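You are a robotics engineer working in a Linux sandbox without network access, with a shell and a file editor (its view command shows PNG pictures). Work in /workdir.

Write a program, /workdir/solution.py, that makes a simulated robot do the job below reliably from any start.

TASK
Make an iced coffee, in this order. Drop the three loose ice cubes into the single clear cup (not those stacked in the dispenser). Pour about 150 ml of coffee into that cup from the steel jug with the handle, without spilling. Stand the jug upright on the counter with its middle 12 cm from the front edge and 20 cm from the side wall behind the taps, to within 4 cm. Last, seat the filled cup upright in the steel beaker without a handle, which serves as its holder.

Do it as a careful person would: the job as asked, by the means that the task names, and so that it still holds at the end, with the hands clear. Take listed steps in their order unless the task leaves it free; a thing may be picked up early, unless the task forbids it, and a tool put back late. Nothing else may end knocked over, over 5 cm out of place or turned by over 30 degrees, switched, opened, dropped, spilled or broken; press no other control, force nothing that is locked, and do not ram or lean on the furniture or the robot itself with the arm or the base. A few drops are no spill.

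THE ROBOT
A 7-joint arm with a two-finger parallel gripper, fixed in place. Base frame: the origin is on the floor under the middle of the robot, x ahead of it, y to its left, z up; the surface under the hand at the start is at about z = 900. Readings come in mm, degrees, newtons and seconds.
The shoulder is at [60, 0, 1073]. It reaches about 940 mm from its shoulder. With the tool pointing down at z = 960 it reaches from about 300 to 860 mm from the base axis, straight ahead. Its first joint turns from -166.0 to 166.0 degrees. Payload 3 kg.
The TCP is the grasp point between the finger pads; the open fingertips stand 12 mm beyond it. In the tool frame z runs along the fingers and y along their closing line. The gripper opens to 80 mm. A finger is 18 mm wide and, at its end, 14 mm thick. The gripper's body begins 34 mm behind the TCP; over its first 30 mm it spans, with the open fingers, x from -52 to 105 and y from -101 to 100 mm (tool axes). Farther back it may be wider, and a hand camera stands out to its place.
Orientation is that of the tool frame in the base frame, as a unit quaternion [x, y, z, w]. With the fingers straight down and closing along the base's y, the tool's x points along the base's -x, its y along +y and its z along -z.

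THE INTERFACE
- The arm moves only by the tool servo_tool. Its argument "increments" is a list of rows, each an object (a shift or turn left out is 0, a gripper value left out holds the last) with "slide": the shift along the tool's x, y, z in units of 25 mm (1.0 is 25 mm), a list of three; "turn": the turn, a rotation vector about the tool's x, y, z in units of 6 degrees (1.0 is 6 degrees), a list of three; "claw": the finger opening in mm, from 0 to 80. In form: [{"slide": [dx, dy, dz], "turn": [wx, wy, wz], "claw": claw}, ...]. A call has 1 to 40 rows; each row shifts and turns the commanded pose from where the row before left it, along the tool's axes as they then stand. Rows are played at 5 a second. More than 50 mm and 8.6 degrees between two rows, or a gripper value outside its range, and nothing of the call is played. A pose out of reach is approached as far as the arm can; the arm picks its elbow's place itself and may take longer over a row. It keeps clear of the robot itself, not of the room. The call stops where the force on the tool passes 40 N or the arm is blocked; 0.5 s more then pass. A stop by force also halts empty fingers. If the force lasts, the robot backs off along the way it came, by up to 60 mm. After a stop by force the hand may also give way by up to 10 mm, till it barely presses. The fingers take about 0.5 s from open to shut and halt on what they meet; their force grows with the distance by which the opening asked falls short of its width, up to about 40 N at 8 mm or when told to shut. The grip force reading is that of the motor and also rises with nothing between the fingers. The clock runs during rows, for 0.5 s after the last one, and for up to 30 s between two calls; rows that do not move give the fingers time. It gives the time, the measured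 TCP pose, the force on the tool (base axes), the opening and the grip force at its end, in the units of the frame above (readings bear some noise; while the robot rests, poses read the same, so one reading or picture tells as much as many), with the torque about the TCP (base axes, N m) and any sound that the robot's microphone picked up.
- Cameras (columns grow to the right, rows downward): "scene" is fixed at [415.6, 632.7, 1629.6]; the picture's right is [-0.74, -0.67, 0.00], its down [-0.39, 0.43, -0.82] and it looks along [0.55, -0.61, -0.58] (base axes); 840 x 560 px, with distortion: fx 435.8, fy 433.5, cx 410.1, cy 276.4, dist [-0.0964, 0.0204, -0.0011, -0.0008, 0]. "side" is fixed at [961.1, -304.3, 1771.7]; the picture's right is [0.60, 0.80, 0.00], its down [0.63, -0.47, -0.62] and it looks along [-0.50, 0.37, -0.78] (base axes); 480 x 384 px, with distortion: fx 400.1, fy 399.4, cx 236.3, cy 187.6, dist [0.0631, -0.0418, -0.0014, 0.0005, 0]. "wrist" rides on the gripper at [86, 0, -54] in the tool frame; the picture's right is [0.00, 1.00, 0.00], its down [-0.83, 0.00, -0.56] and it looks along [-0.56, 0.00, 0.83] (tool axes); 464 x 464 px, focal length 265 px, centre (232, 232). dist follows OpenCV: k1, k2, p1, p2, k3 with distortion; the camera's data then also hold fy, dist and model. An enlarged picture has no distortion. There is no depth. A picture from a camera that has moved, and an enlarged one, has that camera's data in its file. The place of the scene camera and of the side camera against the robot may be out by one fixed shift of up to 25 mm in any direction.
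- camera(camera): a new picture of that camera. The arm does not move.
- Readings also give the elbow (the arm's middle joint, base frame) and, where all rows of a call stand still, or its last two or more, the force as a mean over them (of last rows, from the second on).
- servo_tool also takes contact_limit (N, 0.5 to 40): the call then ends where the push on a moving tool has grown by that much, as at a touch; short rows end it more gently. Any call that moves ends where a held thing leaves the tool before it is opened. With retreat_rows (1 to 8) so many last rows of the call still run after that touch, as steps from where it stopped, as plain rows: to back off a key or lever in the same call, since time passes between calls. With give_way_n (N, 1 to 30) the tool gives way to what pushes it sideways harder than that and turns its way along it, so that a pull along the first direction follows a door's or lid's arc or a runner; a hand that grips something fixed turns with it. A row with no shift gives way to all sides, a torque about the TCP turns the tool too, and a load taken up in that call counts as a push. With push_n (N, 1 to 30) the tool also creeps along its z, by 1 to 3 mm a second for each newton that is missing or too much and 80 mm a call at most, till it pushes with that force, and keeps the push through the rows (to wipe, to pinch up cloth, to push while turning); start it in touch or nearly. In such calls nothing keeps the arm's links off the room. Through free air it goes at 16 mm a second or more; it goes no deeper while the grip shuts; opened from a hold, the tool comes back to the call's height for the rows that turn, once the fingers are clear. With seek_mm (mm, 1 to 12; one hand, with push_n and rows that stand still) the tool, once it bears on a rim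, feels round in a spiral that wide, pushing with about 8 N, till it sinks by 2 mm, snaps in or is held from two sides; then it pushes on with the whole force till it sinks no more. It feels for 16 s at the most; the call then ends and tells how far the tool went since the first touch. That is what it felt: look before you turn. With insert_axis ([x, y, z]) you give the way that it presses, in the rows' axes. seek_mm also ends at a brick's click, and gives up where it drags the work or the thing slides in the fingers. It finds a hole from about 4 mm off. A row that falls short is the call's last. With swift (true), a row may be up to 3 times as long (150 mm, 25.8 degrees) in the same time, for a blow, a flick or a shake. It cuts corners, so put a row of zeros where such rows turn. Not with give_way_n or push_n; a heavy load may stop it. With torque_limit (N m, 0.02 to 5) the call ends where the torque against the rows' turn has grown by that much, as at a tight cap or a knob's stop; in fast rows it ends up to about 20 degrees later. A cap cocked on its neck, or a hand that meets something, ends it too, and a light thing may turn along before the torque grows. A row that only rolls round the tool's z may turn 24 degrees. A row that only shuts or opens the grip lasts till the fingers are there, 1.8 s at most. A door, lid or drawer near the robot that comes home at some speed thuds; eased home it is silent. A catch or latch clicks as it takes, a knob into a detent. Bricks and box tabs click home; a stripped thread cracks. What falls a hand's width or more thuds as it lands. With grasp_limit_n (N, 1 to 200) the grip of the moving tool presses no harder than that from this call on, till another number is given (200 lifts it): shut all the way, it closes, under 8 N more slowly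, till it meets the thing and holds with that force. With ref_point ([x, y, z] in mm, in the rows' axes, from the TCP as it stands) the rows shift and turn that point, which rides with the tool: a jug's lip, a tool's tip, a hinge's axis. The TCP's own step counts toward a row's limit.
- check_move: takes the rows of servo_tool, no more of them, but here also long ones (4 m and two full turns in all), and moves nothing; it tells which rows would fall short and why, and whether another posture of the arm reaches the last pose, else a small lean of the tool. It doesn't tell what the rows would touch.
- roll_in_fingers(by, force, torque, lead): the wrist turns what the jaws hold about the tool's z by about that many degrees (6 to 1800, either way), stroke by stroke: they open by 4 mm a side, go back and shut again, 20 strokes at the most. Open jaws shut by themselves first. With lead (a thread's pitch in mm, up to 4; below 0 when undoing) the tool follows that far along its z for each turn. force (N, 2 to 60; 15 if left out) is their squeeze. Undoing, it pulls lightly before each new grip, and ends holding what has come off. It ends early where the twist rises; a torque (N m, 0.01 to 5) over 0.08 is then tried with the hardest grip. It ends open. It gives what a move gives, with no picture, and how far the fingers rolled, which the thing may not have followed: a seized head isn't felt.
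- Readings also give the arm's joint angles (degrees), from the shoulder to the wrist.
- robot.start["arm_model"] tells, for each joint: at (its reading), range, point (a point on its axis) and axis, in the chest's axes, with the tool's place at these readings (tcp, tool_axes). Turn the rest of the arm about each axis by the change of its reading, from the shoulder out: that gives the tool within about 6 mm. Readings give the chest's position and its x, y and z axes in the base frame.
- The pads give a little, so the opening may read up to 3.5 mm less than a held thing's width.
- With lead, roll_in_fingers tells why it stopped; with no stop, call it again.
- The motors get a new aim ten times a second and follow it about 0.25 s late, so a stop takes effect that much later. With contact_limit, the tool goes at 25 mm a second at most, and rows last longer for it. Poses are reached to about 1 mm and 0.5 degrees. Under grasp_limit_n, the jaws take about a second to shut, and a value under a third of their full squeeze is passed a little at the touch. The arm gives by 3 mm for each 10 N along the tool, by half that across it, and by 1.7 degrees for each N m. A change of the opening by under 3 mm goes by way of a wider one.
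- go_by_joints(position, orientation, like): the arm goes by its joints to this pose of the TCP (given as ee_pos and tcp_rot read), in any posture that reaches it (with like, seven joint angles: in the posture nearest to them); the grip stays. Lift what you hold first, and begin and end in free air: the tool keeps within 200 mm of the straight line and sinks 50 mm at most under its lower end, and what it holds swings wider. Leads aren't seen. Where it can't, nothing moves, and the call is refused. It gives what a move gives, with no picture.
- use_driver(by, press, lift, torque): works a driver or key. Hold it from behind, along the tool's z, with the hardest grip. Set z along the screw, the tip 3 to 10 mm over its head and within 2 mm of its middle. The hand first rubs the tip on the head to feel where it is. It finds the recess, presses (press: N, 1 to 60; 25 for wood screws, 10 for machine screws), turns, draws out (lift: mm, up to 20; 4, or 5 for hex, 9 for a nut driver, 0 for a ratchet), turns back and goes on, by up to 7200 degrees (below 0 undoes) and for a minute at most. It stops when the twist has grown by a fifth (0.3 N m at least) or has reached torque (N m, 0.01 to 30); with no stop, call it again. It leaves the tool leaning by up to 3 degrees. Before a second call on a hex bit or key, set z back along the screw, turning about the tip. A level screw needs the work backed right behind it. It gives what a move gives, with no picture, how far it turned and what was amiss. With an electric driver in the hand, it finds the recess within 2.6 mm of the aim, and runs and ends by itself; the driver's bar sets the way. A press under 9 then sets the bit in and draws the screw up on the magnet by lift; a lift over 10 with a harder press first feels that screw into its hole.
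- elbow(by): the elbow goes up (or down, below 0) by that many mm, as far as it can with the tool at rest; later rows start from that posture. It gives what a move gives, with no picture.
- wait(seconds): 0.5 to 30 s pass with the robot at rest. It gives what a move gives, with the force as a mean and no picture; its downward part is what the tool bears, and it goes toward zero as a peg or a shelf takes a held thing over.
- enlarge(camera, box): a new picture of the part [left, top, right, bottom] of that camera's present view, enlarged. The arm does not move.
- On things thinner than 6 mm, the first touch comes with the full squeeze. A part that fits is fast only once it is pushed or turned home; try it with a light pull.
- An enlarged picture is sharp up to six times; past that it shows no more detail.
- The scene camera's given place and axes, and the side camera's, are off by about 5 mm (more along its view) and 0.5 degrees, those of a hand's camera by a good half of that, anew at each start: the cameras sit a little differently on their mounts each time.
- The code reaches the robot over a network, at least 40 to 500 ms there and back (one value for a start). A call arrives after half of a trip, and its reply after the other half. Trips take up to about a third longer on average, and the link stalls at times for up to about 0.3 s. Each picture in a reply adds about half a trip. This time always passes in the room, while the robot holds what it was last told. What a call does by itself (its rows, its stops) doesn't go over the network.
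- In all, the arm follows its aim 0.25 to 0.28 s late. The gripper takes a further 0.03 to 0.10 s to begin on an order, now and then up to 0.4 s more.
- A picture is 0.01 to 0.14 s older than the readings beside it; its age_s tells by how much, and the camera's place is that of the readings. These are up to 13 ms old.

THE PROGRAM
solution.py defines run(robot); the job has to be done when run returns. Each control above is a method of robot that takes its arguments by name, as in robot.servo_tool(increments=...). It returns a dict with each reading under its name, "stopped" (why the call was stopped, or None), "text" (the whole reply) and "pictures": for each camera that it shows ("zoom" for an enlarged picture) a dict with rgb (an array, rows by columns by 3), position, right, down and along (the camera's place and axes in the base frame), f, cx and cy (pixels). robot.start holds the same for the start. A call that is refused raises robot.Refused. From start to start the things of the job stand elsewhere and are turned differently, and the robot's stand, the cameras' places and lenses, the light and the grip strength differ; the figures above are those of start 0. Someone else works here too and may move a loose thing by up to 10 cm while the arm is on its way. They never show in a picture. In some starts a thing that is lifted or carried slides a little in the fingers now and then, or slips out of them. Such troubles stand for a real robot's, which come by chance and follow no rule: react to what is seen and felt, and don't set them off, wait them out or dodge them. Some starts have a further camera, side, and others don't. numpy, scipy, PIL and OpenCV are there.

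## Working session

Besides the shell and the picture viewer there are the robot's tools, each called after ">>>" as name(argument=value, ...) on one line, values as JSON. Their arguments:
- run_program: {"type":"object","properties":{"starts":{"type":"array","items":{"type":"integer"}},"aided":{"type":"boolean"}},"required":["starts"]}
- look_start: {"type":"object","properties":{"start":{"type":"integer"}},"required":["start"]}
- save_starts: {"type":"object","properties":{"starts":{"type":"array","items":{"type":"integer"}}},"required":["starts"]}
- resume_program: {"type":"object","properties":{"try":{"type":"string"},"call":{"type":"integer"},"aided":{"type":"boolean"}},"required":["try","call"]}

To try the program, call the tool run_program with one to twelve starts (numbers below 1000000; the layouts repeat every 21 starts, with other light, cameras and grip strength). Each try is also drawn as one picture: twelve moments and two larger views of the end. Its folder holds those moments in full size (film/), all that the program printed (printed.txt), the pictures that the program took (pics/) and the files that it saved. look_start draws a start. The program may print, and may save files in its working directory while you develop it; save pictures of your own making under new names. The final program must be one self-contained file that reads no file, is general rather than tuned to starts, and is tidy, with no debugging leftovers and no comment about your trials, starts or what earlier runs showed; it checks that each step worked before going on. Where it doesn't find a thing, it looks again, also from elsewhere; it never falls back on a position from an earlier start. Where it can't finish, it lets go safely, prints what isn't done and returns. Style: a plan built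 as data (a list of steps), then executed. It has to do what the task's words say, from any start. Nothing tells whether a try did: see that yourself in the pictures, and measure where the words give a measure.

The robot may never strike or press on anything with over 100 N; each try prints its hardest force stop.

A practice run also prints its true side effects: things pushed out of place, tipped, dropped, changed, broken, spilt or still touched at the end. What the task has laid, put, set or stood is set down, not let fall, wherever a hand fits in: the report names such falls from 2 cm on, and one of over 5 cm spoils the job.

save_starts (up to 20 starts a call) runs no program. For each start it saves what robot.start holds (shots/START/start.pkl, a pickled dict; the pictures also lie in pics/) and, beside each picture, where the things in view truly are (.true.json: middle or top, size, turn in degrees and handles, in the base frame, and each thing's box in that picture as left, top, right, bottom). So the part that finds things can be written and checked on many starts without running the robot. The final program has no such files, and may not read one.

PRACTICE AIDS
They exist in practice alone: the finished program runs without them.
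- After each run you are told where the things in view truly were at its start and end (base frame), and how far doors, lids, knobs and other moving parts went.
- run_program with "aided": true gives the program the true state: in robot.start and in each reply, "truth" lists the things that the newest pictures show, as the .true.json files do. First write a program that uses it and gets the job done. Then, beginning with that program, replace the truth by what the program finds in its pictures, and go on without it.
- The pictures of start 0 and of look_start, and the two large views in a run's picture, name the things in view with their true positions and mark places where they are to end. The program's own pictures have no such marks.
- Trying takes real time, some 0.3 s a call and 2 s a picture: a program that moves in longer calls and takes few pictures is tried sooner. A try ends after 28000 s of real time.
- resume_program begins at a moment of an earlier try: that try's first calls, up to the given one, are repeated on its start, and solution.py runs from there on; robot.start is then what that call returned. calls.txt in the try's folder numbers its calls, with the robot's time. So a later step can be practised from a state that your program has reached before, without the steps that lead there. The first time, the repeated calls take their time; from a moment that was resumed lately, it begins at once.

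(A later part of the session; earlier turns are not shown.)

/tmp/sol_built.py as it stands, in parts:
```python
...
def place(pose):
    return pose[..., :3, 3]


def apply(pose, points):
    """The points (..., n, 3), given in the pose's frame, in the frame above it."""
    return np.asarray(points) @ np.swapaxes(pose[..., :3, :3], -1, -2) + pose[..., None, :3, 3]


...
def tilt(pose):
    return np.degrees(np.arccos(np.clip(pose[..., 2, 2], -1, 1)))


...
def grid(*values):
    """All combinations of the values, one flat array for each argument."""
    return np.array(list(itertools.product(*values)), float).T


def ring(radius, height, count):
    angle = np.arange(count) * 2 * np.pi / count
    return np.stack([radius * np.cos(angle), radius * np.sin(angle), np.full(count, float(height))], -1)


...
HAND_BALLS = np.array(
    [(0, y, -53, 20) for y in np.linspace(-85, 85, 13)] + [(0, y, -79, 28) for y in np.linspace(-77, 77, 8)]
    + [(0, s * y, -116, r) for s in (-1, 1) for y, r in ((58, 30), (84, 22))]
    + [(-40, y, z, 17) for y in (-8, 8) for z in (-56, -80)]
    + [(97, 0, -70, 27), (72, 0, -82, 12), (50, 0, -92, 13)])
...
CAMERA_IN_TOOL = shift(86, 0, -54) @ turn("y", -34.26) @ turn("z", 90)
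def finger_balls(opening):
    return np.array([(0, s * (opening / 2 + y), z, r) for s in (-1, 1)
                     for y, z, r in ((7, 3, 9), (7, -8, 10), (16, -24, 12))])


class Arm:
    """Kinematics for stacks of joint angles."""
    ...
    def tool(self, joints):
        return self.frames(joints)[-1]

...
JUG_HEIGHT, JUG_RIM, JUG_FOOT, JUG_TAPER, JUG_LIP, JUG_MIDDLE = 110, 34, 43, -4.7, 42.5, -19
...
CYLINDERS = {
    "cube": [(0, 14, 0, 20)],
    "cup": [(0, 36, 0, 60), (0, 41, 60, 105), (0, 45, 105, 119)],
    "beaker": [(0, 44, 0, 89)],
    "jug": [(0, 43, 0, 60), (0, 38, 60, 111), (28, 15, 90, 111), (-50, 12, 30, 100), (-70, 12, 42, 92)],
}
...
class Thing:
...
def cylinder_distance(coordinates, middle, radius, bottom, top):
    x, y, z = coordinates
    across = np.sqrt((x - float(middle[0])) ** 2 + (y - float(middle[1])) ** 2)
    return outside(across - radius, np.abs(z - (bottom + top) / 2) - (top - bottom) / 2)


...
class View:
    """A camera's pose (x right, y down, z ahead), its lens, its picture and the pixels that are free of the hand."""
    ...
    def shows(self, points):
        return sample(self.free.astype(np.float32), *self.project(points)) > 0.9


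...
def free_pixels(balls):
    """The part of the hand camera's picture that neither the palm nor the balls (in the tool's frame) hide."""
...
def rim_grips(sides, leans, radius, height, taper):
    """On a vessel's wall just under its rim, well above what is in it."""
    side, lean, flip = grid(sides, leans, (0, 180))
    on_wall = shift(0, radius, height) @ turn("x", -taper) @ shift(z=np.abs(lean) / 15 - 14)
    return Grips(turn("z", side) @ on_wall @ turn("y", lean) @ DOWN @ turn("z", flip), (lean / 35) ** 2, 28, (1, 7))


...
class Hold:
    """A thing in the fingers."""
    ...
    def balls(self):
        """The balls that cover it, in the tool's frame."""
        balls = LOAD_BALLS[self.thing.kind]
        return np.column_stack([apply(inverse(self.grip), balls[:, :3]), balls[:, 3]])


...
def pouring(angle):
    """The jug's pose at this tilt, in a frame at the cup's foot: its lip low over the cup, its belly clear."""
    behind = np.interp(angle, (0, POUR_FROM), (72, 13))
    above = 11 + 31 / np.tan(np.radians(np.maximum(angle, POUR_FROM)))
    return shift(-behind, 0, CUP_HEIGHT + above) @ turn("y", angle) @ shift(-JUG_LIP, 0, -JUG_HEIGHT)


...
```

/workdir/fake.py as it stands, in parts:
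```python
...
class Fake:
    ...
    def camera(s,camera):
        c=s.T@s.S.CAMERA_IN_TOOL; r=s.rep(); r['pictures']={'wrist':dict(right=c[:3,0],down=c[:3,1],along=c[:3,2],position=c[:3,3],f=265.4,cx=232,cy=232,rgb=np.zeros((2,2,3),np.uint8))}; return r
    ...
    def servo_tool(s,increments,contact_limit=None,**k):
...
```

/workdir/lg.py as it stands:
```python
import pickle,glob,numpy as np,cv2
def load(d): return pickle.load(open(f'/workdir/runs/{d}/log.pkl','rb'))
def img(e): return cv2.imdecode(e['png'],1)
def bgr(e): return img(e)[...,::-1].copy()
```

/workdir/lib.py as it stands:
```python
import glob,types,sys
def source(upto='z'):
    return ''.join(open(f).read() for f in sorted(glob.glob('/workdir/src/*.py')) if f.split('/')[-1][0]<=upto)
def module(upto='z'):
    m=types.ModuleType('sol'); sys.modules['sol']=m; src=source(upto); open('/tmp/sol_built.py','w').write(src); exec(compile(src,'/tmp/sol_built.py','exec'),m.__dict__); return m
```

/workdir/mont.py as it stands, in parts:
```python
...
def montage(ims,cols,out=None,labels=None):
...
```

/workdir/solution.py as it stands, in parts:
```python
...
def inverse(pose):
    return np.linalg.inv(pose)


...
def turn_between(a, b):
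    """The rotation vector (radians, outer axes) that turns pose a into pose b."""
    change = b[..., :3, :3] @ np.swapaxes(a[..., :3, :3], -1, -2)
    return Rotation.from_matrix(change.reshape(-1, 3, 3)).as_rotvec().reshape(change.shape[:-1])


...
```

>>> run_program(starts=[14,1], aided=true)

```text
start 14: the program ran to its end; ended at 327 s after 121 calls; force stops 0; side effects: none; picture: runs/021_start14/film.png
truly, at the start (base frame, mm): ice cube middle [488.0, -200.0, 909.0], turned 153.0 degrees; plastic cup middle [610.0, 250.0, 959.0], turned 86.0 degrees; ice cube middle [450.0, -136.0, 909.0], turned 90.0 degrees; ice cube middle [336.0, -185.0, 909.0], turned -24.0 degrees; steel milk jug middle [392.0, 93.0, 955.0], turned 32.0 degrees; right counter corner top [410.0, -30.0, 900.0], turned -90.0 degrees; steel beaker middle [810.0, -24.0, 944.0], turned -81.0 degrees
truly, at the end (base frame, mm): ice cube middle [488.0, -200.0, 909.0], turned 153.0 degrees; plastic cup middle [610.0, 250.0, 959.0], turned 86.0 degrees; ice cube middle [450.0, -136.0, 909.0], turned 90.0 degrees; ice cube middle [336.0, -185.0, 909.0], turned -24.0 degrees; steel milk jug middle [397.0, 94.0, 955.0], turned 33.0 degrees; right counter corner top [410.0, -30.0, 900.0], turned -90.0 degrees; steel beaker middle [810.0, -24.0, 944.0], turned -81.0 degrees; right pick-up tray middle [427.0, 326.0, 916.0], slid to 0.0 (shut 0.0, open 135.0)
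truly, parts that move: right pick-up tray slides from 0 (shut) to 135 (open) mm: 0 at the start, 0 to 0 on the way, 0 at the end; middle pick-up tray slides from 0 (shut) to 135 (open) mm: 0 at the start, 0 to 0 on the way, 0 at the end
side0 gf 30.7 open 4.6 1:1 [1 1 0] 0.16| 0:1 [1 0 0] 0.15| 44:44 [ 2  1 -1] 0.25| 44:44 [ 2  1 -1] 0.21| 44:44 [2 0 0] 0.25| 0:0 [ 1  0 -1] 0.15|
side40 gf 30.6 open 5.3 1:1 [-1  4  0] 0.16| 0:1 [-1  4  0] 0.14| 44:44 [-1  4  0] 0.23| 44:44 [0 4 0] 0.23| 44:44 [0 4 0] 0.24| 0:1 [-1  3  0] 0.18|
back0 gf 30.6 open 4.4 1:1 [-1  2 -1] 0.18| 0:0 [-1  2  0] 0.17| 44:45 [-1  2  0] 0.16| 44:45 [-1  2  0] 0.14| 44:44 [0 1 0] 0.10| 0:1 [ 0  2 -1] 0.18|
back30 gf 31.0 open 5.1 0:1 [ 0 -2  0] 0.15| 0:1 [ 0 -3 -1] 0.15| 44:44 [ 0 -2 -1] 0.10| 44:44 [ 0 -2 -1] 0.11| 44:44 [ 0 -2 -1] 0.15| 0:1 [ 0 -2  0] 0.17|
cpu 6 pictures 8

start 1: the program crashed; ended at 186 s after 72 calls; force stops 0; side effects: milk jug tipped; spilled 244 ml or g; milk jug was dropped, not set down; something was spilt; picture: runs/021_start1/film.png
truly, at the start (base frame, mm): ice cube middle [450.0, -243.0, 909.0], turned 180.0 degrees; plastic cup middle [852.0, 19.0, 959.0], turned 178.0 degrees; ice cube middle [465.0, -133.0, 909.0], turned -121.0 degrees; ice cube middle [498.0, -249.0, 909.0], turned -115.0 degrees; steel milk jug middle [426.0, 53.0, 955.0], turned -77.0 degrees; right counter corner top [460.0, -80.0, 900.0], turned -90.0 degrees; steel beaker middle [758.0, 141.0, 944.0], turned -137.0 degrees; right pick-up tray middle [477.0, 276.0, 916.0], slid to 0.0 (shut 0.0, open 135.0)
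truly, at the end (base frame, mm): ice cube middle [450.0, -243.0, 909.0], turned 180.0 degrees; plastic cup middle [852.0, 19.0, 959.0], turned 178.0 degrees; ice cube middle [465.0, -133.0, 909.0], turned -121.0 degrees; ice cube middle [498.0, -249.0, 909.0], turned -115.0 degrees; steel milk jug middle [531.0, 113.0, 935.0], turned 0.0 degrees; right counter corner top [460.0, -80.0, 900.0], turned -90.0 degrees; steel beaker middle [758.0, 141.0, 944.0], turned -137.0 degrees; right pick-up tray middle [477.0, 276.0, 916.0], slid to 0.0 (shut 0.0, open 135.0)
truly, parts that move: right pick-up tray slides from 0 (shut) to 135 (open) mm: 0 at the start, 0 to 0 on the way, 0 at the end; middle pick-up tray slides from 0 (shut) to 135 (open) mm: 0 at the start, 0 to 0 on the way, 0 at the end
side0 gf 30.9 open 4.6 1:1 [ 0 -1  0] 0.16| 0:1 [0 0 0] 0.19| 44:44 [ 0  0 -1] 0.26| 44:44 [ 0  0 -1] 0.24| 44:44 [1 0 0] 0.22| 0:0 [1 0 0] 0.14|
side40 gf 31.1 open 5.2 1:1 [ 3 -1  0] 0.18| 0:0 [3 0 1] 0.15| 44:44 [ 3 -1  0] 0.24| 44:44 [ 3 -1  0] 0.21| 44:44 [3 0 1] 0.23| 0:0 [ 4 -1  0] 0.17|
   STOP call 72 stopped in row 15: the held thing left the tool; the commanded pose is now the measured one
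back0 gf 31.3 open 4.5 1:1 [-1  1  0] 0.16|
cpu 4 pictures 6
Traceback (most recent call last):
  File "solution.py", line 1145, in run
    try: _run(r)
         ~~~~^^^
  File "solution.py", line 1184, in _run
    trial(job,name,g)
    ~~~~~^^^^^^^^^^^^
  File "solution.py", line 1174, in trial
    k=keys[job.travel(ways)]; rec()
           ~~~~~~~~~~^^^^^^
  File "solution.py", line 835, in travel
    way = self.driver.travel(ways, STEADY if self.carries_vessel() else SWIFT)
  File "solution.py", line 589, in travel
    self.move(route, pace)
    ~~~~~~~~~^^^^^^^^^^^^^
  File "solution.py", line 497, in move
    raise Trouble(stopped)
<run_path>.Trouble: stopped in row 15: the held thing left the tool; the commanded pose is now the measured one
```

```bash
cd /workdir; python3 - <<'E'
import lg,lib,numpy as np
m=lib.module(); np.set_printoptions(precision=0,suppress=True,linewidth=200)
L=lg.load('021_start1'); arm=m.Arm(L['start'])
for x in L['moves'][-4:]:
    if x[0]=='move':
        T=arm.tool(x[3]); print(x[1],x[6],x[7],x[5]); print(m.place(T)[::2].tolist().__repr__()[:0], np.c_[m.place(T),m.tilt(T)][::3].round().tolist()); print('end',m.place(arm.tool(x[4])), x[2],x[4])
    else: print(x)
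E
tail -8 runs/021_start1/calls.txt; ls runs/021_start1/film; sed -n 1,14p runs/020_start1/calls.txt
```

```text
69 None 4.5 (np.float64(0.25844296734679595), np.float64(0.7016250410916473))
 [[407.0, 43.0, 998.0, 175.0], [407.0, 43.0, 1018.0, 175.0], [407.0, 43.0, 1039.0, 175.0]]
end [ 406.   42. 1041.] [  34.  -31.  -26.  158.  -21.   55. -133.] [  34.  -35.  -24.  153.  -19.   64. -134.]
('wait', 70, 1.5, [-0.05, 0.04, -4.61], [-0.14, 0.08, -0.01], 4.6)
('heard', 72, 'thud')
72 stopped in row 15: the held thing left the tool; the commanded pose is now the measured one 0.0 (np.float64(10.380145977298197), np.float64(1.7873356554943587))
 [[408.0, 44.0, 1045.0, 175.0], [419.0, 50.0, 1083.0, 175.0], [436.0, 59.0, 1133.0, 175.0], [459.0, 66.0, 1181.0, 175.0], [493.0, 72.0, 1208.0, 175.0]]
end [ 492.   74. 1205.] [  34.  -35.  -24.  153.  -19.   64. -134.] [  41.  -23.  -24.  120.  -13.   84. -148.]
65 168.6 s camera
66 170.2 s servo_tool
67 176.7 s servo_tool
68 177.7 s servo_tool
69 179.9 s servo_tool
70 182.0 s wait
71 182.1 s camera
72 186.0 s servo_tool
00_0s.png
01_17s.png
02_29s.png
03_34s.png
04_63s.png
05_79s.png
06_96s.png
07_108s.png
08_136s.png
09_147s.png
10_168s.png
11_186s.png
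1 2.9 s servo_tool
2 3.0 s camera
3 4.0 s servo_tool
4 7.6 s servo_tool
5 7.8 s camera
6 9.5 s servo_tool
7 15.9 s servo_tool
8 17.4 s servo_tool
9 20.0 s servo_tool
10 21.0 s servo_tool
11 23.0 s servo_tool
12 25.1 s servo_tool
13 25.2 s camera
14 27.5 s servo_tool
```

View /workdir/runs/021_start1/film.png

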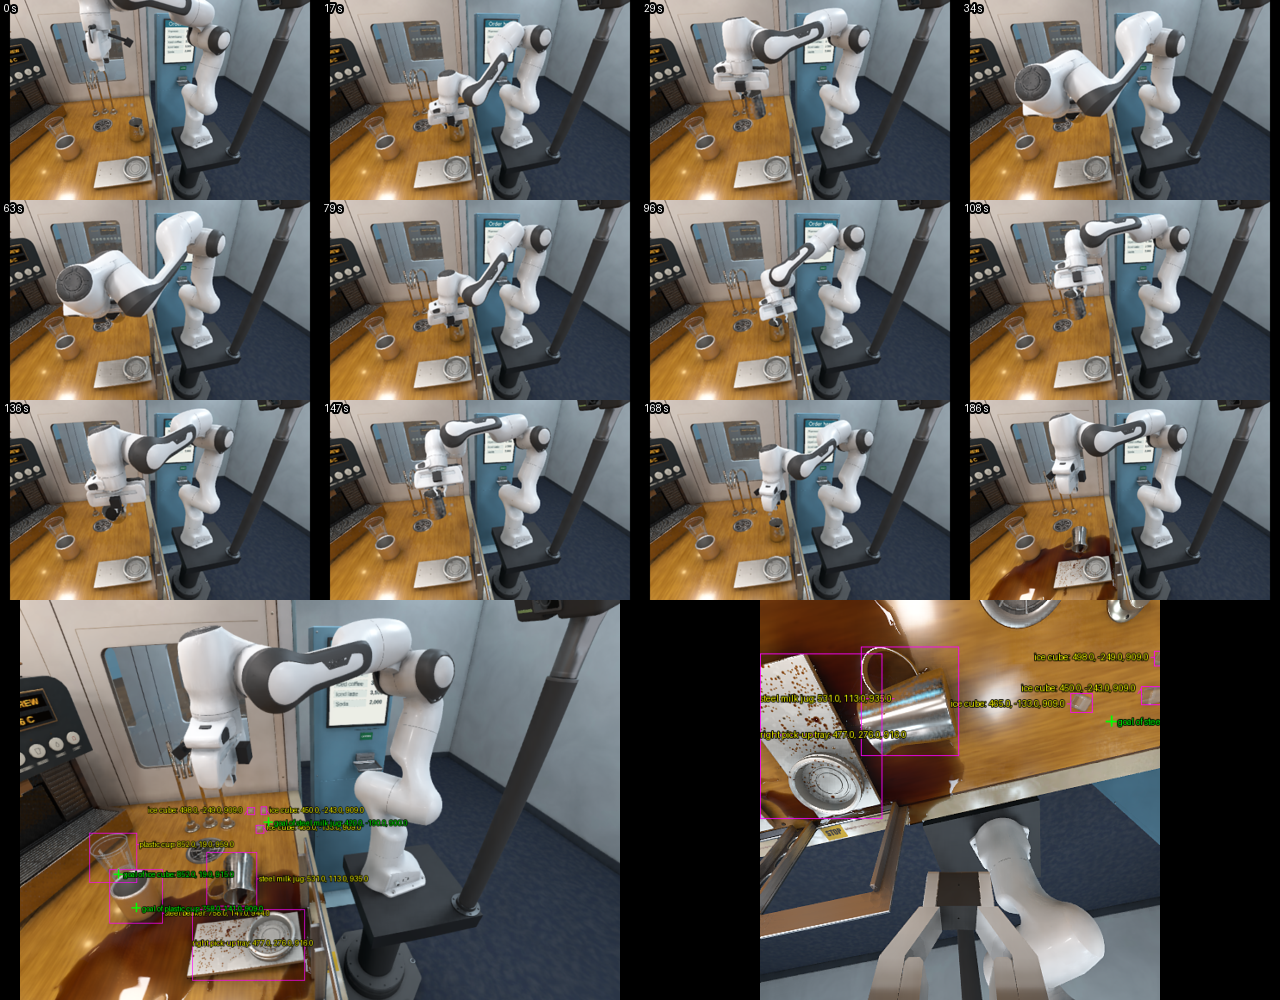

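```bash
cd /workdir; python3 - <<'E'
import lg,lib,numpy as np
m=lib.module()
L=lg.load('021_start1'); arm=m.Arm(L['start']); x=L['moves'][-1]
T=np.concatenate([arm.tool(x[2])[None],arm.tool(x[3])]); S=m.inverse(T[:-1])@T[1:]
rows=[{'slide':(s/25).round(4).tolist(),'turn':(t/6).round(4).tolist()} for s,t in zip(m.place(S),np.degrees(m.turn_between(np.eye(4),S)))]
open('solution.py','w').write('rows=%r\n'%rows+'''
import numpy as np
def run(robot):
    print(list(robot.start))
    for k in range(0,len(rows),2):
        r=robot.servo_tool(increments=rows[k:k+2]); c=robot.camera(camera='wrist')
        j=[t for t in c['truth'] if 'jug' in t['name']]
        print(k,r['time'],r['opening'],r['grip_force'],r['wrist_force'],r['torque'],j and ((np.array(j[0]['centre'])-r['ee_pos']).round(),j[0]['tilt']),r['stopped'])
''')
E
```

```text
(no output)
```

>>> resume_program(try="021_start1", call=70, aided=true)

```text
start 1: the program ran to its end; ended at 191 s after 16 calls; force stops 0; side effects: milk jug tipped; spilled 245 ml or g; milk jug was dropped, not set down; something was spilt; picture: runs/022_start1/film.png
truly, at the start (base frame, mm): ice cube middle [450.0, -243.0, 909.0], turned 180.0 degrees; plastic cup middle [852.0, 19.0, 959.0], turned 178.0 degrees; ice cube middle [465.0, -133.0, 909.0], turned -121.0 degrees; ice cube middle [498.0, -249.0, 909.0], turned -115.0 degrees; steel milk jug middle [426.0, 53.0, 955.0], turned -77.0 degrees; right counter corner top [460.0, -80.0, 900.0], turned -90.0 degrees; steel beaker middle [758.0, 141.0, 944.0], turned -137.0 degrees; right pick-up tray middle [477.0, 276.0, 916.0], slid to 0.0 (shut 0.0, open 135.0)
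truly, at the end (base frame, mm): ice cube middle [454.0, -379.0, 909.0], turned -179.0 degrees; plastic cup middle [852.0, 19.0, 959.0], turned 178.0 degrees; ice cube middle [561.0, -152.0, 909.0], turned 20.0 degrees; ice cube middle [499.0, -249.0, 909.0], turned -115.0 degrees; steel milk jug middle [419.0, -148.0, 932.0], turned 175.0 degrees; right counter corner top [460.0, -80.0, 900.0], turned -90.0 degrees; steel beaker middle [758.0, 141.0, 944.0], turned -137.0 degrees; right pick-up tray middle [477.0, 276.0, 916.0], slid to 0.0 (shut 0.0, open 135.0)
truly, parts that move: right pick-up tray slides from 0 (shut) to 135 (open) mm: 0 at the start, 0 to 0 on the way, 0 at the end; middle pick-up tray slides from 0 (shut) to 135 (open) mm: 0 at the start, 0 to 0 on the way, 0 at the end
['stopped', 'text', 'time', 'ee_pos', 'tcp_rot', 'wrist_force', 'mean force', 'torque', 'opening', 'grip_force', 'joint angles', 'elbow', 'chest position', 'chest axes', 'truth', 'pictures', 'arm_model']
0 183.0 4.6 31.3 [0.3, 0.2, -4.5] [-0.13, 0.07, 0.0] (array([ 18.,  14., -41.]), 1) None
2 184.2 4.5 31.0 [-0.2, -0.2, -4.5] [-0.13, 0.06, 0.03] (array([ 18.,  14., -42.]), 1) None
4 185.3 4.5 31.0 [0.1, -0.3, -5.1] [-0.14, 0.02, 0.02] (array([ 18.,  14., -41.]), 1) None
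6 186.5 4.5 30.4 [-0.6, 0.0, -3.6] [-0.13, 0.06, -0.03] (array([ 17.,  15., -41.]), 1) None
8 187.6 0.0 21.3 [1.1, 0.2, -0.8] [-0.02, 0.07, 0.01] (array([ -59., -185., -224.]), 70) None
10 188.5 0.0 21.8 [0.3, -0.1, 0.1] [-0.02, 0.03, 0.04] (array([   7., -221., -230.]), 94) stopped in row 2: the held thing left the tool; the commanded pose is now the measured one
12 189.7 0.0 21.5 [0.0, -0.2, -0.4] [0.0, 0.0, -0.02] (array([ -53., -219., -242.]), 94) None
14 190.6 0.0 21.0 [-0.1, 0.0, 0.5] [-0.01, 0.05, -0.04] (array([ -54., -221., -237.]), 94) None
```

```bash
cd /workdir; python3 - <<'E'
s=open('solution.py').read()
s=s[:s.index('def run')]+'''
def run(robot):
    robot.servo_tool(increments=rows[:8])
    for k in range(8,11):
      for i in range(6):
        r=robot.servo_tool(increments=[{a:[x/6 for x in v] for a,v in rows[k].items()}]); c=robot.camera(camera='wrist')
        j=[t for t in c['truth'] if 'jug' in t['name']]
        print(k,r['time'],r['ee_pos'][2],r['opening'],r['grip_force'],r['wrist_force'],r['torque'],j and ((np.array(j[0]['centre'])-r['ee_pos']).round(),j[0]['tilt'],j[0]['yaw']),r['stopped'])
        if r['opening']<1: return
'''
open('solution.py','w').write(s)
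import lg
for d in ('020_start1','019_start14'):
  print(d)
  for x in lg.load(d)['moves']:
    if x[0]=='move' and (d[:3]=='020' and x[1]<56 or 48<x[1]<62): print(x[1],round(x[7],1),(x[6] or '')[:40],end=' | ')
    if x[0]=='heard': print(x,end='')
E
```

```text
020_start1
1 79.6  | 4 45.9  | 6 45.9  | 7 45.9  | 9 0.0 stopped in row 8: the held thing left th | 11 46.0  | 12 46.0  | 14 46.0  | 16 46.0  | 18 46.0  | 20 46.0  | 22 46.0  | 24 46.0  | 25 46.0  | 27 15.1  | 30 15.1  | 33 15.1  | 34 15.1  | 35 15.1 stopped in row 13: the force on the tool | 37 45.9  | 38 45.9  | 40 45.9  | 42 45.9  | 43 45.9  | 45 0.1  | 47 45.8  | 48 45.8  | 50 45.8  | 52 45.8  | 54 45.8  | 56 45.8  | 58 45.8  | 60 45.8  | 61 45.8  | 019_start14
('heard', 27, 'thud')50 41.5  | 51 41.5  | 54 42.1  | 55 42.1  | 57 42.1  | 59 42.1  | 61 42.1  | 
```

>>> resume_program(try="021_start1", call=70, aided=true)

```text
start 1: the program ran to its end; ended at 186 s after 5 calls; force stops 0; side effects: milk jug tipped; spilled 250 ml or g; milk jug was dropped, not set down; something was spilt; picture: runs/023_start1/film.png
truly, at the start (base frame, mm): ice cube middle [450.0, -243.0, 909.0], turned 180.0 degrees; plastic cup middle [852.0, 19.0, 959.0], turned 178.0 degrees; ice cube middle [465.0, -133.0, 909.0], turned -121.0 degrees; ice cube middle [498.0, -249.0, 909.0], turned -115.0 degrees; steel milk jug middle [426.0, 53.0, 955.0], turned -77.0 degrees; right counter corner top [460.0, -80.0, 900.0], turned -90.0 degrees; steel beaker middle [758.0, 141.0, 944.0], turned -137.0 degrees; right pick-up tray middle [477.0, 276.0, 916.0], slid to 0.0 (shut 0.0, open 135.0)
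truly, at the end (base frame, mm): ice cube middle [450.0, -243.0, 909.0], turned 180.0 degrees; plastic cup middle [852.0, 19.0, 959.0], turned 178.0 degrees; ice cube middle [465.0, -133.0, 909.0], turned -121.0 degrees; ice cube middle [498.0, -249.0, 909.0], turned -115.0 degrees; steel milk jug middle [340.0, -63.0, 969.0], turned 29.0 degrees; right counter corner top [460.0, -80.0, 900.0], turned -90.0 degrees; steel beaker middle [758.0, 141.0, 944.0], turned -137.0 degrees; right pick-up tray middle [477.0, 276.0, 916.0], slid to 0.0 (shut 0.0, open 135.0)
truly, parts that move: right pick-up tray slides from 0 (shut) to 135 (open) mm: 0 at the start, 0 to 0 on the way, 0 at the end
8 185.0 1151.2 4.6 31.0 [-0.4, -0.3, -4.7] [-0.14, 0.06, 0.03] (array([ 18.,  14., -40.]), 1, -68.0) None
8 186.2 1154.3 0.0 21.8 [0.0, -0.1, -0.4] [0.0, -0.04, 0.02] (array([ -89., -140., -188.]), 89, -3.0) None
```

```bash
cd /workdir; cat > solution.py <<'E'
import numpy as np
from scipy.spatial.transform import Rotation
def run(robot):
    R=Rotation.from_quat(robot.start['tcp_rot']).as_matrix()
    for k in range(12):
        r=robot.servo_tool(increments=[{'slide':list(R.T@np.array([0,-3,10.])/25)}]*2)
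        print(r['time'],r['ee_pos'],r['opening'],r['wrist_force'],r['stopped'])
        if r['opening']<1: return
E
```

```text
(no output)
```

>>> resume_program(try="021_start1", call=70)

```text
start 1: the program ran to its end; ended at 188 s after 6 calls; force stops 0; side effects: spilled 106 ml or g; milk jug was dropped, not set down; something was spilt; picture: runs/024_start1/film.png
truly, at the start (base frame, mm): ice cube middle [450.0, -243.0, 909.0], turned 180.0 degrees; plastic cup middle [852.0, 19.0, 959.0], turned 178.0 degrees; ice cube middle [465.0, -133.0, 909.0], turned -121.0 degrees; ice cube middle [498.0, -249.0, 909.0], turned -115.0 degrees; steel milk jug middle [426.0, 53.0, 955.0], turned -77.0 degrees; right counter corner top [460.0, -80.0, 900.0], turned -90.0 degrees; steel beaker middle [758.0, 141.0, 944.0], turned -137.0 degrees; right pick-up tray middle [477.0, 276.0, 916.0], slid to 0.0 (shut 0.0, open 135.0)
truly, at the end (base frame, mm): ice cube middle [450.0, -243.0, 909.0], turned 180.0 degrees; plastic cup middle [852.0, 19.0, 959.0], turned 178.0 degrees; ice cube middle [465.0, -133.0, 909.0], turned -121.0 degrees; ice cube middle [498.0, -249.0, 909.0], turned -115.0 degrees; steel milk jug middle [347.0, -95.0, 969.0], turned -87.0 degrees; right counter corner top [460.0, -80.0, 900.0], turned -90.0 degrees; steel beaker middle [758.0, 141.0, 944.0], turned -137.0 degrees; right pick-up tray middle [477.0, 276.0, 916.0], slid to 0.0 (shut 0.0, open 135.0)
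truly, parts that move: right pick-up tray slides from 0 (shut) to 135 (open) mm: 0 at the start, 0 to 0 on the way, 0 at the end
183.0 [406.1, 36.0, 1061.5] 4.5 [0.2, 0.3, -4.8] None
184.0 [406.5, 30.7, 1081.0] 4.5 [0.2, 0.4, -3.9] None
185.0 [405.7, 24.3, 1101.0] 4.5 [0.4, -0.1, -4.3] None
186.0 [406.8, 18.3, 1121.2] 4.5 [-0.1, 0.4, -5.0] None
187.0 [406.4, 12.3, 1140.9] 4.5 [0.4, -0.7, -5.7] None
188.1 [406.0, 6.3, 1161.8] 0.1 [0.2, 0.1, 0.1] None
```

```bash
cd /workdir; cat > a2.py <<'E'
import lg,sys,numpy as np,lib
m=lib.module()
for d in sys.argv[1:]:
    L=lg.load(d); last={}; print(d)
    for t in L['start']['truth']:
        last.setdefault(t['name'],[]).append((np.array(t['centre']),0,None))
    for e in L['log']:
        for t in e['truth']:
            c=np.array(t['centre']); k=t['name']; dist=[np.linalg.norm(c-p[0]) for p in last[k]]; i=int(np.argmin(dist))
            if dist[i]>6:
                if t['foot_top_z'][0]<903: print('  ',k,'moved',(c-last[k][i][0]).round(),'between',last[k][i][1:],'and',e['n'],e['who'][:3],e['held'])
                if k=='ice cube': last[k].append(None); i=-1
            last[k][i]=(c,e['n'],e['who'][:3])
E
python3 a2.py 018_start3 019_start0 019_start1 019_start9 019_start12 019_start14 019_start17
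```

```text
018_start3Traceback (most recent call last):
  File "/workdir/a2.py", line 6, in <module>
    last.setdefault(t['name'],[]).append((np.array(t['centre']),0,None))
                                                   ~^^^^^^^^^^
KeyError: 'centre'
```

```bash
cd /workdir; sed -i "s/np.array(t\['centre'\]),0,None/np.array(t.get('centre',[0,0,0])),0,None/" a2.py; python3 a2.py 018_start3 019_start0 019_start1 019_start9 019_start12 019_start14 019_start17
```

```text
018_start3
   steel milk jug moved [ 130. -315. -187.] between (72, ['look_at', 'inspect', 'pour']) and 106 ['look_at', 'inspect', 'stand_jug'] None
019_start0
   plastic cup moved [-25.  49.   0.] between (66, ['expect', 'take', 'shift_thing']) and 77 ['look_at', 'inspect', 'shift_thing'] None
   steel milk jug moved [-271. -398. -136.] between (89, ['look_at', 'inspect', 'pour']) and 125 ['look_at', 'inspect', 'stand_jug'] None
019_start1
   plastic cup moved [-294.   85.    0.] between (66, ['expect', 'take', 'shift_thing']) and 77 ['look_at', 'inspect', 'shift_thing'] None
019_start9
   steel milk jug moved [ 19. -56.   0.] between (67, ['expect', 'take', 'shift_thing']) and 78 ['look_at', 'inspect', 'shift_thing'] None
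019_start12
   steel milk jug moved [91. 61.  0.] between (66, ['expect', 'take', 'shift_thing']) and 77 ['look_at', 'inspect', 'shift_thing'] None
   steel beaker moved [-45.  12.   0.] between (89, ['look_at', 'inspect', 'pour']) and 93 ['look_at', 'inspect', 'make_room'] None
   plastic cup moved [-2.  9.  0.] between (97, ['look_at', 'find_again', 'inspect']) and 99 ['look_at', 'find_again', 'inspect'] None
   plastic cup moved [-6.  3.  0.] between (99, ['look_at', 'find_again', 'inspect']) and 101 ['look_at', 'find_again', 'inspect'] None
   steel milk jug moved [ 17. -16. -12.] between (99, ['look_at', 'find_again', 'inspect']) and 101 ['look_at', 'find_again', 'inspect'] None
   plastic cup moved [-5.  8.  0.] between (101, ['look_at', 'find_again', 'inspect']) and 103 ['look_at', 'find_again', 'inspect'] None
   plastic cup moved [-6. -4.  0.] between (107, ['look_at', 'find_again', 'inspect']) and 109 ['look_at', 'find_again', 'inspect'] None
   plastic cup moved [ 0. 12.  0.] between (109, ['look_at', 'find_again', 'inspect']) and 111 ['look_at', 'find_again', 'inspect'] None
   plastic cup moved [-6.  3.  0.] between (111, ['look_at', 'find_again', 'inspect']) and 113 ['look_at', 'inspect', 'make_room'] None
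   plastic cup moved [8. 5. 0.] between (115, ['look_at', 'find_again', 'inspect']) and 117 ['look_at', 'find_again', 'inspect'] None
   plastic cup moved [13. -8.  0.] between (121, ['look_at', 'find_again', 'inspect']) and 123 ['look_at', 'find_again', 'inspect'] None
   plastic cup moved [9. 3. 0.] between (125, ['look_at', 'find_again', 'inspect']) and 127 ['look_at', 'find_again', 'inspect'] None
   plastic cup moved [6. 3. 0.] between (127, ['look_at', 'find_again', 'inspect']) and 129 ['look_at', 'find_again', 'inspect'] None
   plastic cup moved [ -1. -10.   0.] between (129, ['look_at', 'find_again', 'inspect']) and 131 ['look_at', 'find_again', 'inspect'] None
   plastic cup moved [ 6. -3.  0.] between (135, ['look_at', 'find_again', 'inspect']) and 137 ['look_at', 'find_again', 'inspect'] None
   plastic cup moved [-13. -22.  -1.] between (139, ['look_at', 'find_again', 'inspect']) and 141 ['look_at', 'find_again', 'inspect'] None
   plastic cup moved [-15.  -2.   0.] between (141, ['look_at', 'find_again', 'inspect']) and 143 ['look_at', 'find_again', 'inspect'] None
   plastic cup moved [4. 9. 0.] between (143, ['look_at', 'find_again', 'inspect']) and 145 ['look_at', 'find_again', 'inspect'] None
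   plastic cup moved [12.  4.  0.] between (145, ['look_at', 'find_again', 'inspect']) and 147 ['look_at', 'find_again', 'inspect'] None
019_start14
   ice cube moved [ 12. -49.   0.] between (49, ['expect', 'take', 'drop_cube']) and 56 ['look_at', 'inspect', 'drop_cube'] None
019_start17
   plastic cup moved [-155.   22.    0.] between (66, ['expect', 'take', 'shift_thing']) and 77 ['look_at', 'inspect', 'shift_thing'] None
   steel beaker moved [-43.  30.   0.] between (89, ['look_at', 'inspect', 'pour']) and 94 ['look_at', 'inspect', 'make_room'] None
   steel milk jug moved [-186.  274. -182.] between (108, ['look_at', 'find_again', 'inspect']) and 110 ['look_at', 'find_again', 'inspect'] None
   steel milk jug moved [-26.  36. -19.] between (110, ['look_at', 'find_again', 'inspect']) and 112 ['look_at', 'find_again', 'inspect'] None
```

```bash
cd /workdir; cat > a3.py <<'E'
import lib,numpy as np
m=lib.module(); globals().update({k:v for k,v in vars(m).items() if k[0]!='_'})
sides=(-15,0,15,30,45); leans=range(-60,16,15)
G=rim_grips(sides,leans,JUG_RIM,JUG_HEIGHT,JUG_TAPER); S,Ln,F=grid(sides,leans,(0,180))
for g,s,l,f in zip(G.poses,S,Ln,F):
    h=Hold(Thing('jug',np.eye(4)),g,G); B=h.balls()
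    free=free_pixels(np.concatenate([finger_balls(5),B]))
    vis=[View(pouring(a)@g@CAMERA_IN_TOOL,free=free).shows(ring(43,116,48)).mean() for a in (0,20,38)]
    own=(cdist(HAND_BALLS[:,:3],B[:,:3])-HAND_BALLS[:,3:]-B[:,3]).min()
    P=apply(pouring(np.array([0,20,38,50,63,76]))@g,HAND_BALLS[:,:3])
    cup=min((cylinder_distance(np.moveaxis(P,-1,0),(0,0),*c[1:])-HAND_BALLS[:,3]).min() for c in CYLINDERS['cup'])
    jv=View(g@CAMERA_IN_TOOL,free=free_pixels(finger_balls(5))).shows(ring(34,110,48)).mean()
    if cup>5: print(s,l,f,'cup seen',np.round(vis,2),'own %.0f cup %.0f jug rim seen %.2f'%(own,cup,jv))
E
python3 a3.py
```

```text
-15.0 -60.0 0.0 cup seen [0.52 0.44 0.46] own 2 cup 72 jug rim seen 0.42
-15.0 -60.0 180.0 cup seen [1.   0.94 0.92] own 2 cup 72 jug rim seen 0.54
-15.0 -45.0 0.0 cup seen [0.44 0.48 0.46] own 5 cup 57 jug rim seen 0.40
-15.0 -45.0 180.0 cup seen [1.   1.   0.96] own 5 cup 48 jug rim seen 0.50
-15.0 -30.0 0.0 cup seen [0.54 0.23 0.19] own 10 cup 40 jug rim seen 0.38
-15.0 -30.0 180.0 cup seen [0.79 0.75 0.85] own 10 cup 23 jug rim seen 0.42
-15.0 -15.0 0.0 cup seen [0.06 0.08 0.19] own 13 cup 22 jug rim seen 0.50
-15.0 0.0 0.0 cup seen [0.12 0.   0.  ] own 13 cup 5 jug rim seen 0.35
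0.0 -60.0 0.0 cup seen [0.31 0.19 0.23] own 2 cup 82 jug rim seen 0.42
0.0 -60.0 180.0 cup seen [1.   0.94 0.9 ] own 1 cup 77 jug rim seen 0.54
0.0 -45.0 0.0 cup seen [0.15 0.31 0.25] own 6 cup 67 jug rim seen 0.40
0.0 -45.0 180.0 cup seen [1.   1.   0.94] own 6 cup 52 jug rim seen 0.50
0.0 -30.0 0.0 cup seen [0.33 0.17 0.1 ] own 10 cup 49 jug rim seen 0.38
0.0 -30.0 180.0 cup seen [0.75 0.71 0.79] own 10 cup 27 jug rim seen 0.42
0.0 -15.0 0.0 cup seen [0.04 0.   0.12] own 13 cup 31 jug rim seen 0.50
0.0 -15.0 180.0 cup seen [0.46 0.46 0.52] own 13 cup 6 jug rim seen 0.35
0.0 0.0 0.0 cup seen [0.17 0.06 0.04] own 14 cup 13 jug rim seen 0.35
15.0 -60.0 0.0 cup seen [0. 0. 0.] own 2 cup 74 jug rim seen 0.42
15.0 -60.0 180.0 cup seen [1.   0.92 0.85] own -13 cup 74 jug rim seen 0.54
15.0 -45.0 0.0 cup seen [0.   0.   0.02] own 5 cup 67 jug rim seen 0.40
15.0 -45.0 180.0 cup seen [1.   1.   0.85] own 1 cup 58 jug rim seen 0.50
15.0 -30.0 0.0 cup seen [0.   0.02 0.02] own 10 cup 55 jug rim seen 0.38
15.0 -30.0 180.0 cup seen [0.54 0.52 0.58] own 10 cup 34 jug rim seen 0.42
15.0 -15.0 0.0 cup seen [0.   0.   0.02] own 13 cup 37 jug rim seen 0.50
15.0 -15.0 180.0 cup seen [0.33 0.4  0.46] own 13 cup 14 jug rim seen 0.35
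15.0 0.0 0.0 cup seen [0.   0.   0.02] own 13 cup 20 jug rim seen 0.35
15.0 15.0 0.0 cup seen [0. 0. 0.] own 13 cup 5 jug rim seen 0.35
30.0 -60.0 0.0 cup seen [0. 0. 0.] own 2 cup 59 jug rim seen 0.42
30.0 -60.0 180.0 cup seen [0.96 0.71 0.65] own -12 cup 59 jug rim seen 0.54
30.0 -45.0 0.0 cup seen [0.   0.   0.06] own 6 cup 52 jug rim seen 0.40
30.0 -45.0 180.0 cup seen [0.73 0.6  0.56] own 2 cup 52 jug rim seen 0.50
30.0 -30.0 0.0 cup seen [0.21 0.08 0.08] own 10 cup 43 jug rim seen 0.38
30.0 -30.0 180.0 cup seen [0.48 0.48 0.56] own 10 cup 43 jug rim seen 0.42
30.0 -15.0 0.0 cup seen [0.   0.   0.08] own 13 cup 33 jug rim seen 0.50
30.0 -15.0 180.0 cup seen [0.29 0.33 0.44] own 13 cup 26 jug rim seen 0.35
30.0 0.0 0.0 cup seen [0.   0.02 0.  ] own 14 cup 21 jug rim seen 0.35
30.0 0.0 180.0 cup seen [0.17 0.25 0.33] own 14 cup 16 jug rim seen 0.33
30.0 15.0 0.0 cup seen [0.06 0.02 0.02] own 13 cup 5 jug rim seen 0.35
30.0 15.0 180.0 cup seen [0.   0.12 0.25] own 13 cup 5 jug rim seen 0.48
45.0 -60.0 0.0 cup seen [0. 0. 0.] own 2 cup 42 jug rim seen 0.42
45.0 -60.0 180.0 cup seen [0.54 0.48 0.44] own -4 cup 42 jug rim seen 0.54
45.0 -45.0 0.0 cup seen [0.   0.1  0.02] own 6 cup 36 jug rim seen 0.40
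45.0 -45.0 180.0 cup seen [0.52 0.4  0.42] own 6 cup 36 jug rim seen 0.50
45.0 -30.0 0.0 cup seen [0.17 0.04 0.04] own 10 cup 28 jug rim seen 0.38
45.0 -30.0 180.0 cup seen [0.38 0.4  0.4 ] own 10 cup 28 jug rim seen 0.42
45.0 -15.0 0.0 cup seen [0.04 0.08 0.06] own 13 cup 19 jug rim seen 0.50
45.0 -15.0 180.0 cup seen [0.23 0.29 0.38] own 13 cup 19 jug rim seen 0.35
45.0 0.0 0.0 cup seen [0.06 0.   0.02] own 13 cup 10 jug rim seen 0.35
45.0 0.0 180.0 cup seen [0.   0.15 0.27] own 13 cup 10 jug rim seen 0.33
```

```bash
cd /workdir; python3 - <<'E'
import lg,mont
L=lg.load('019_start14')['log']
idx=[0,1,2,3,4,5,6,7,8,9,12,13]
mont.montage([lg.bgr(L[i]) for i in idx],4,'v/m.png',[f"{i} {L[i]['who'][1]}" for i in idx])
E
```

```text
(no output)
```

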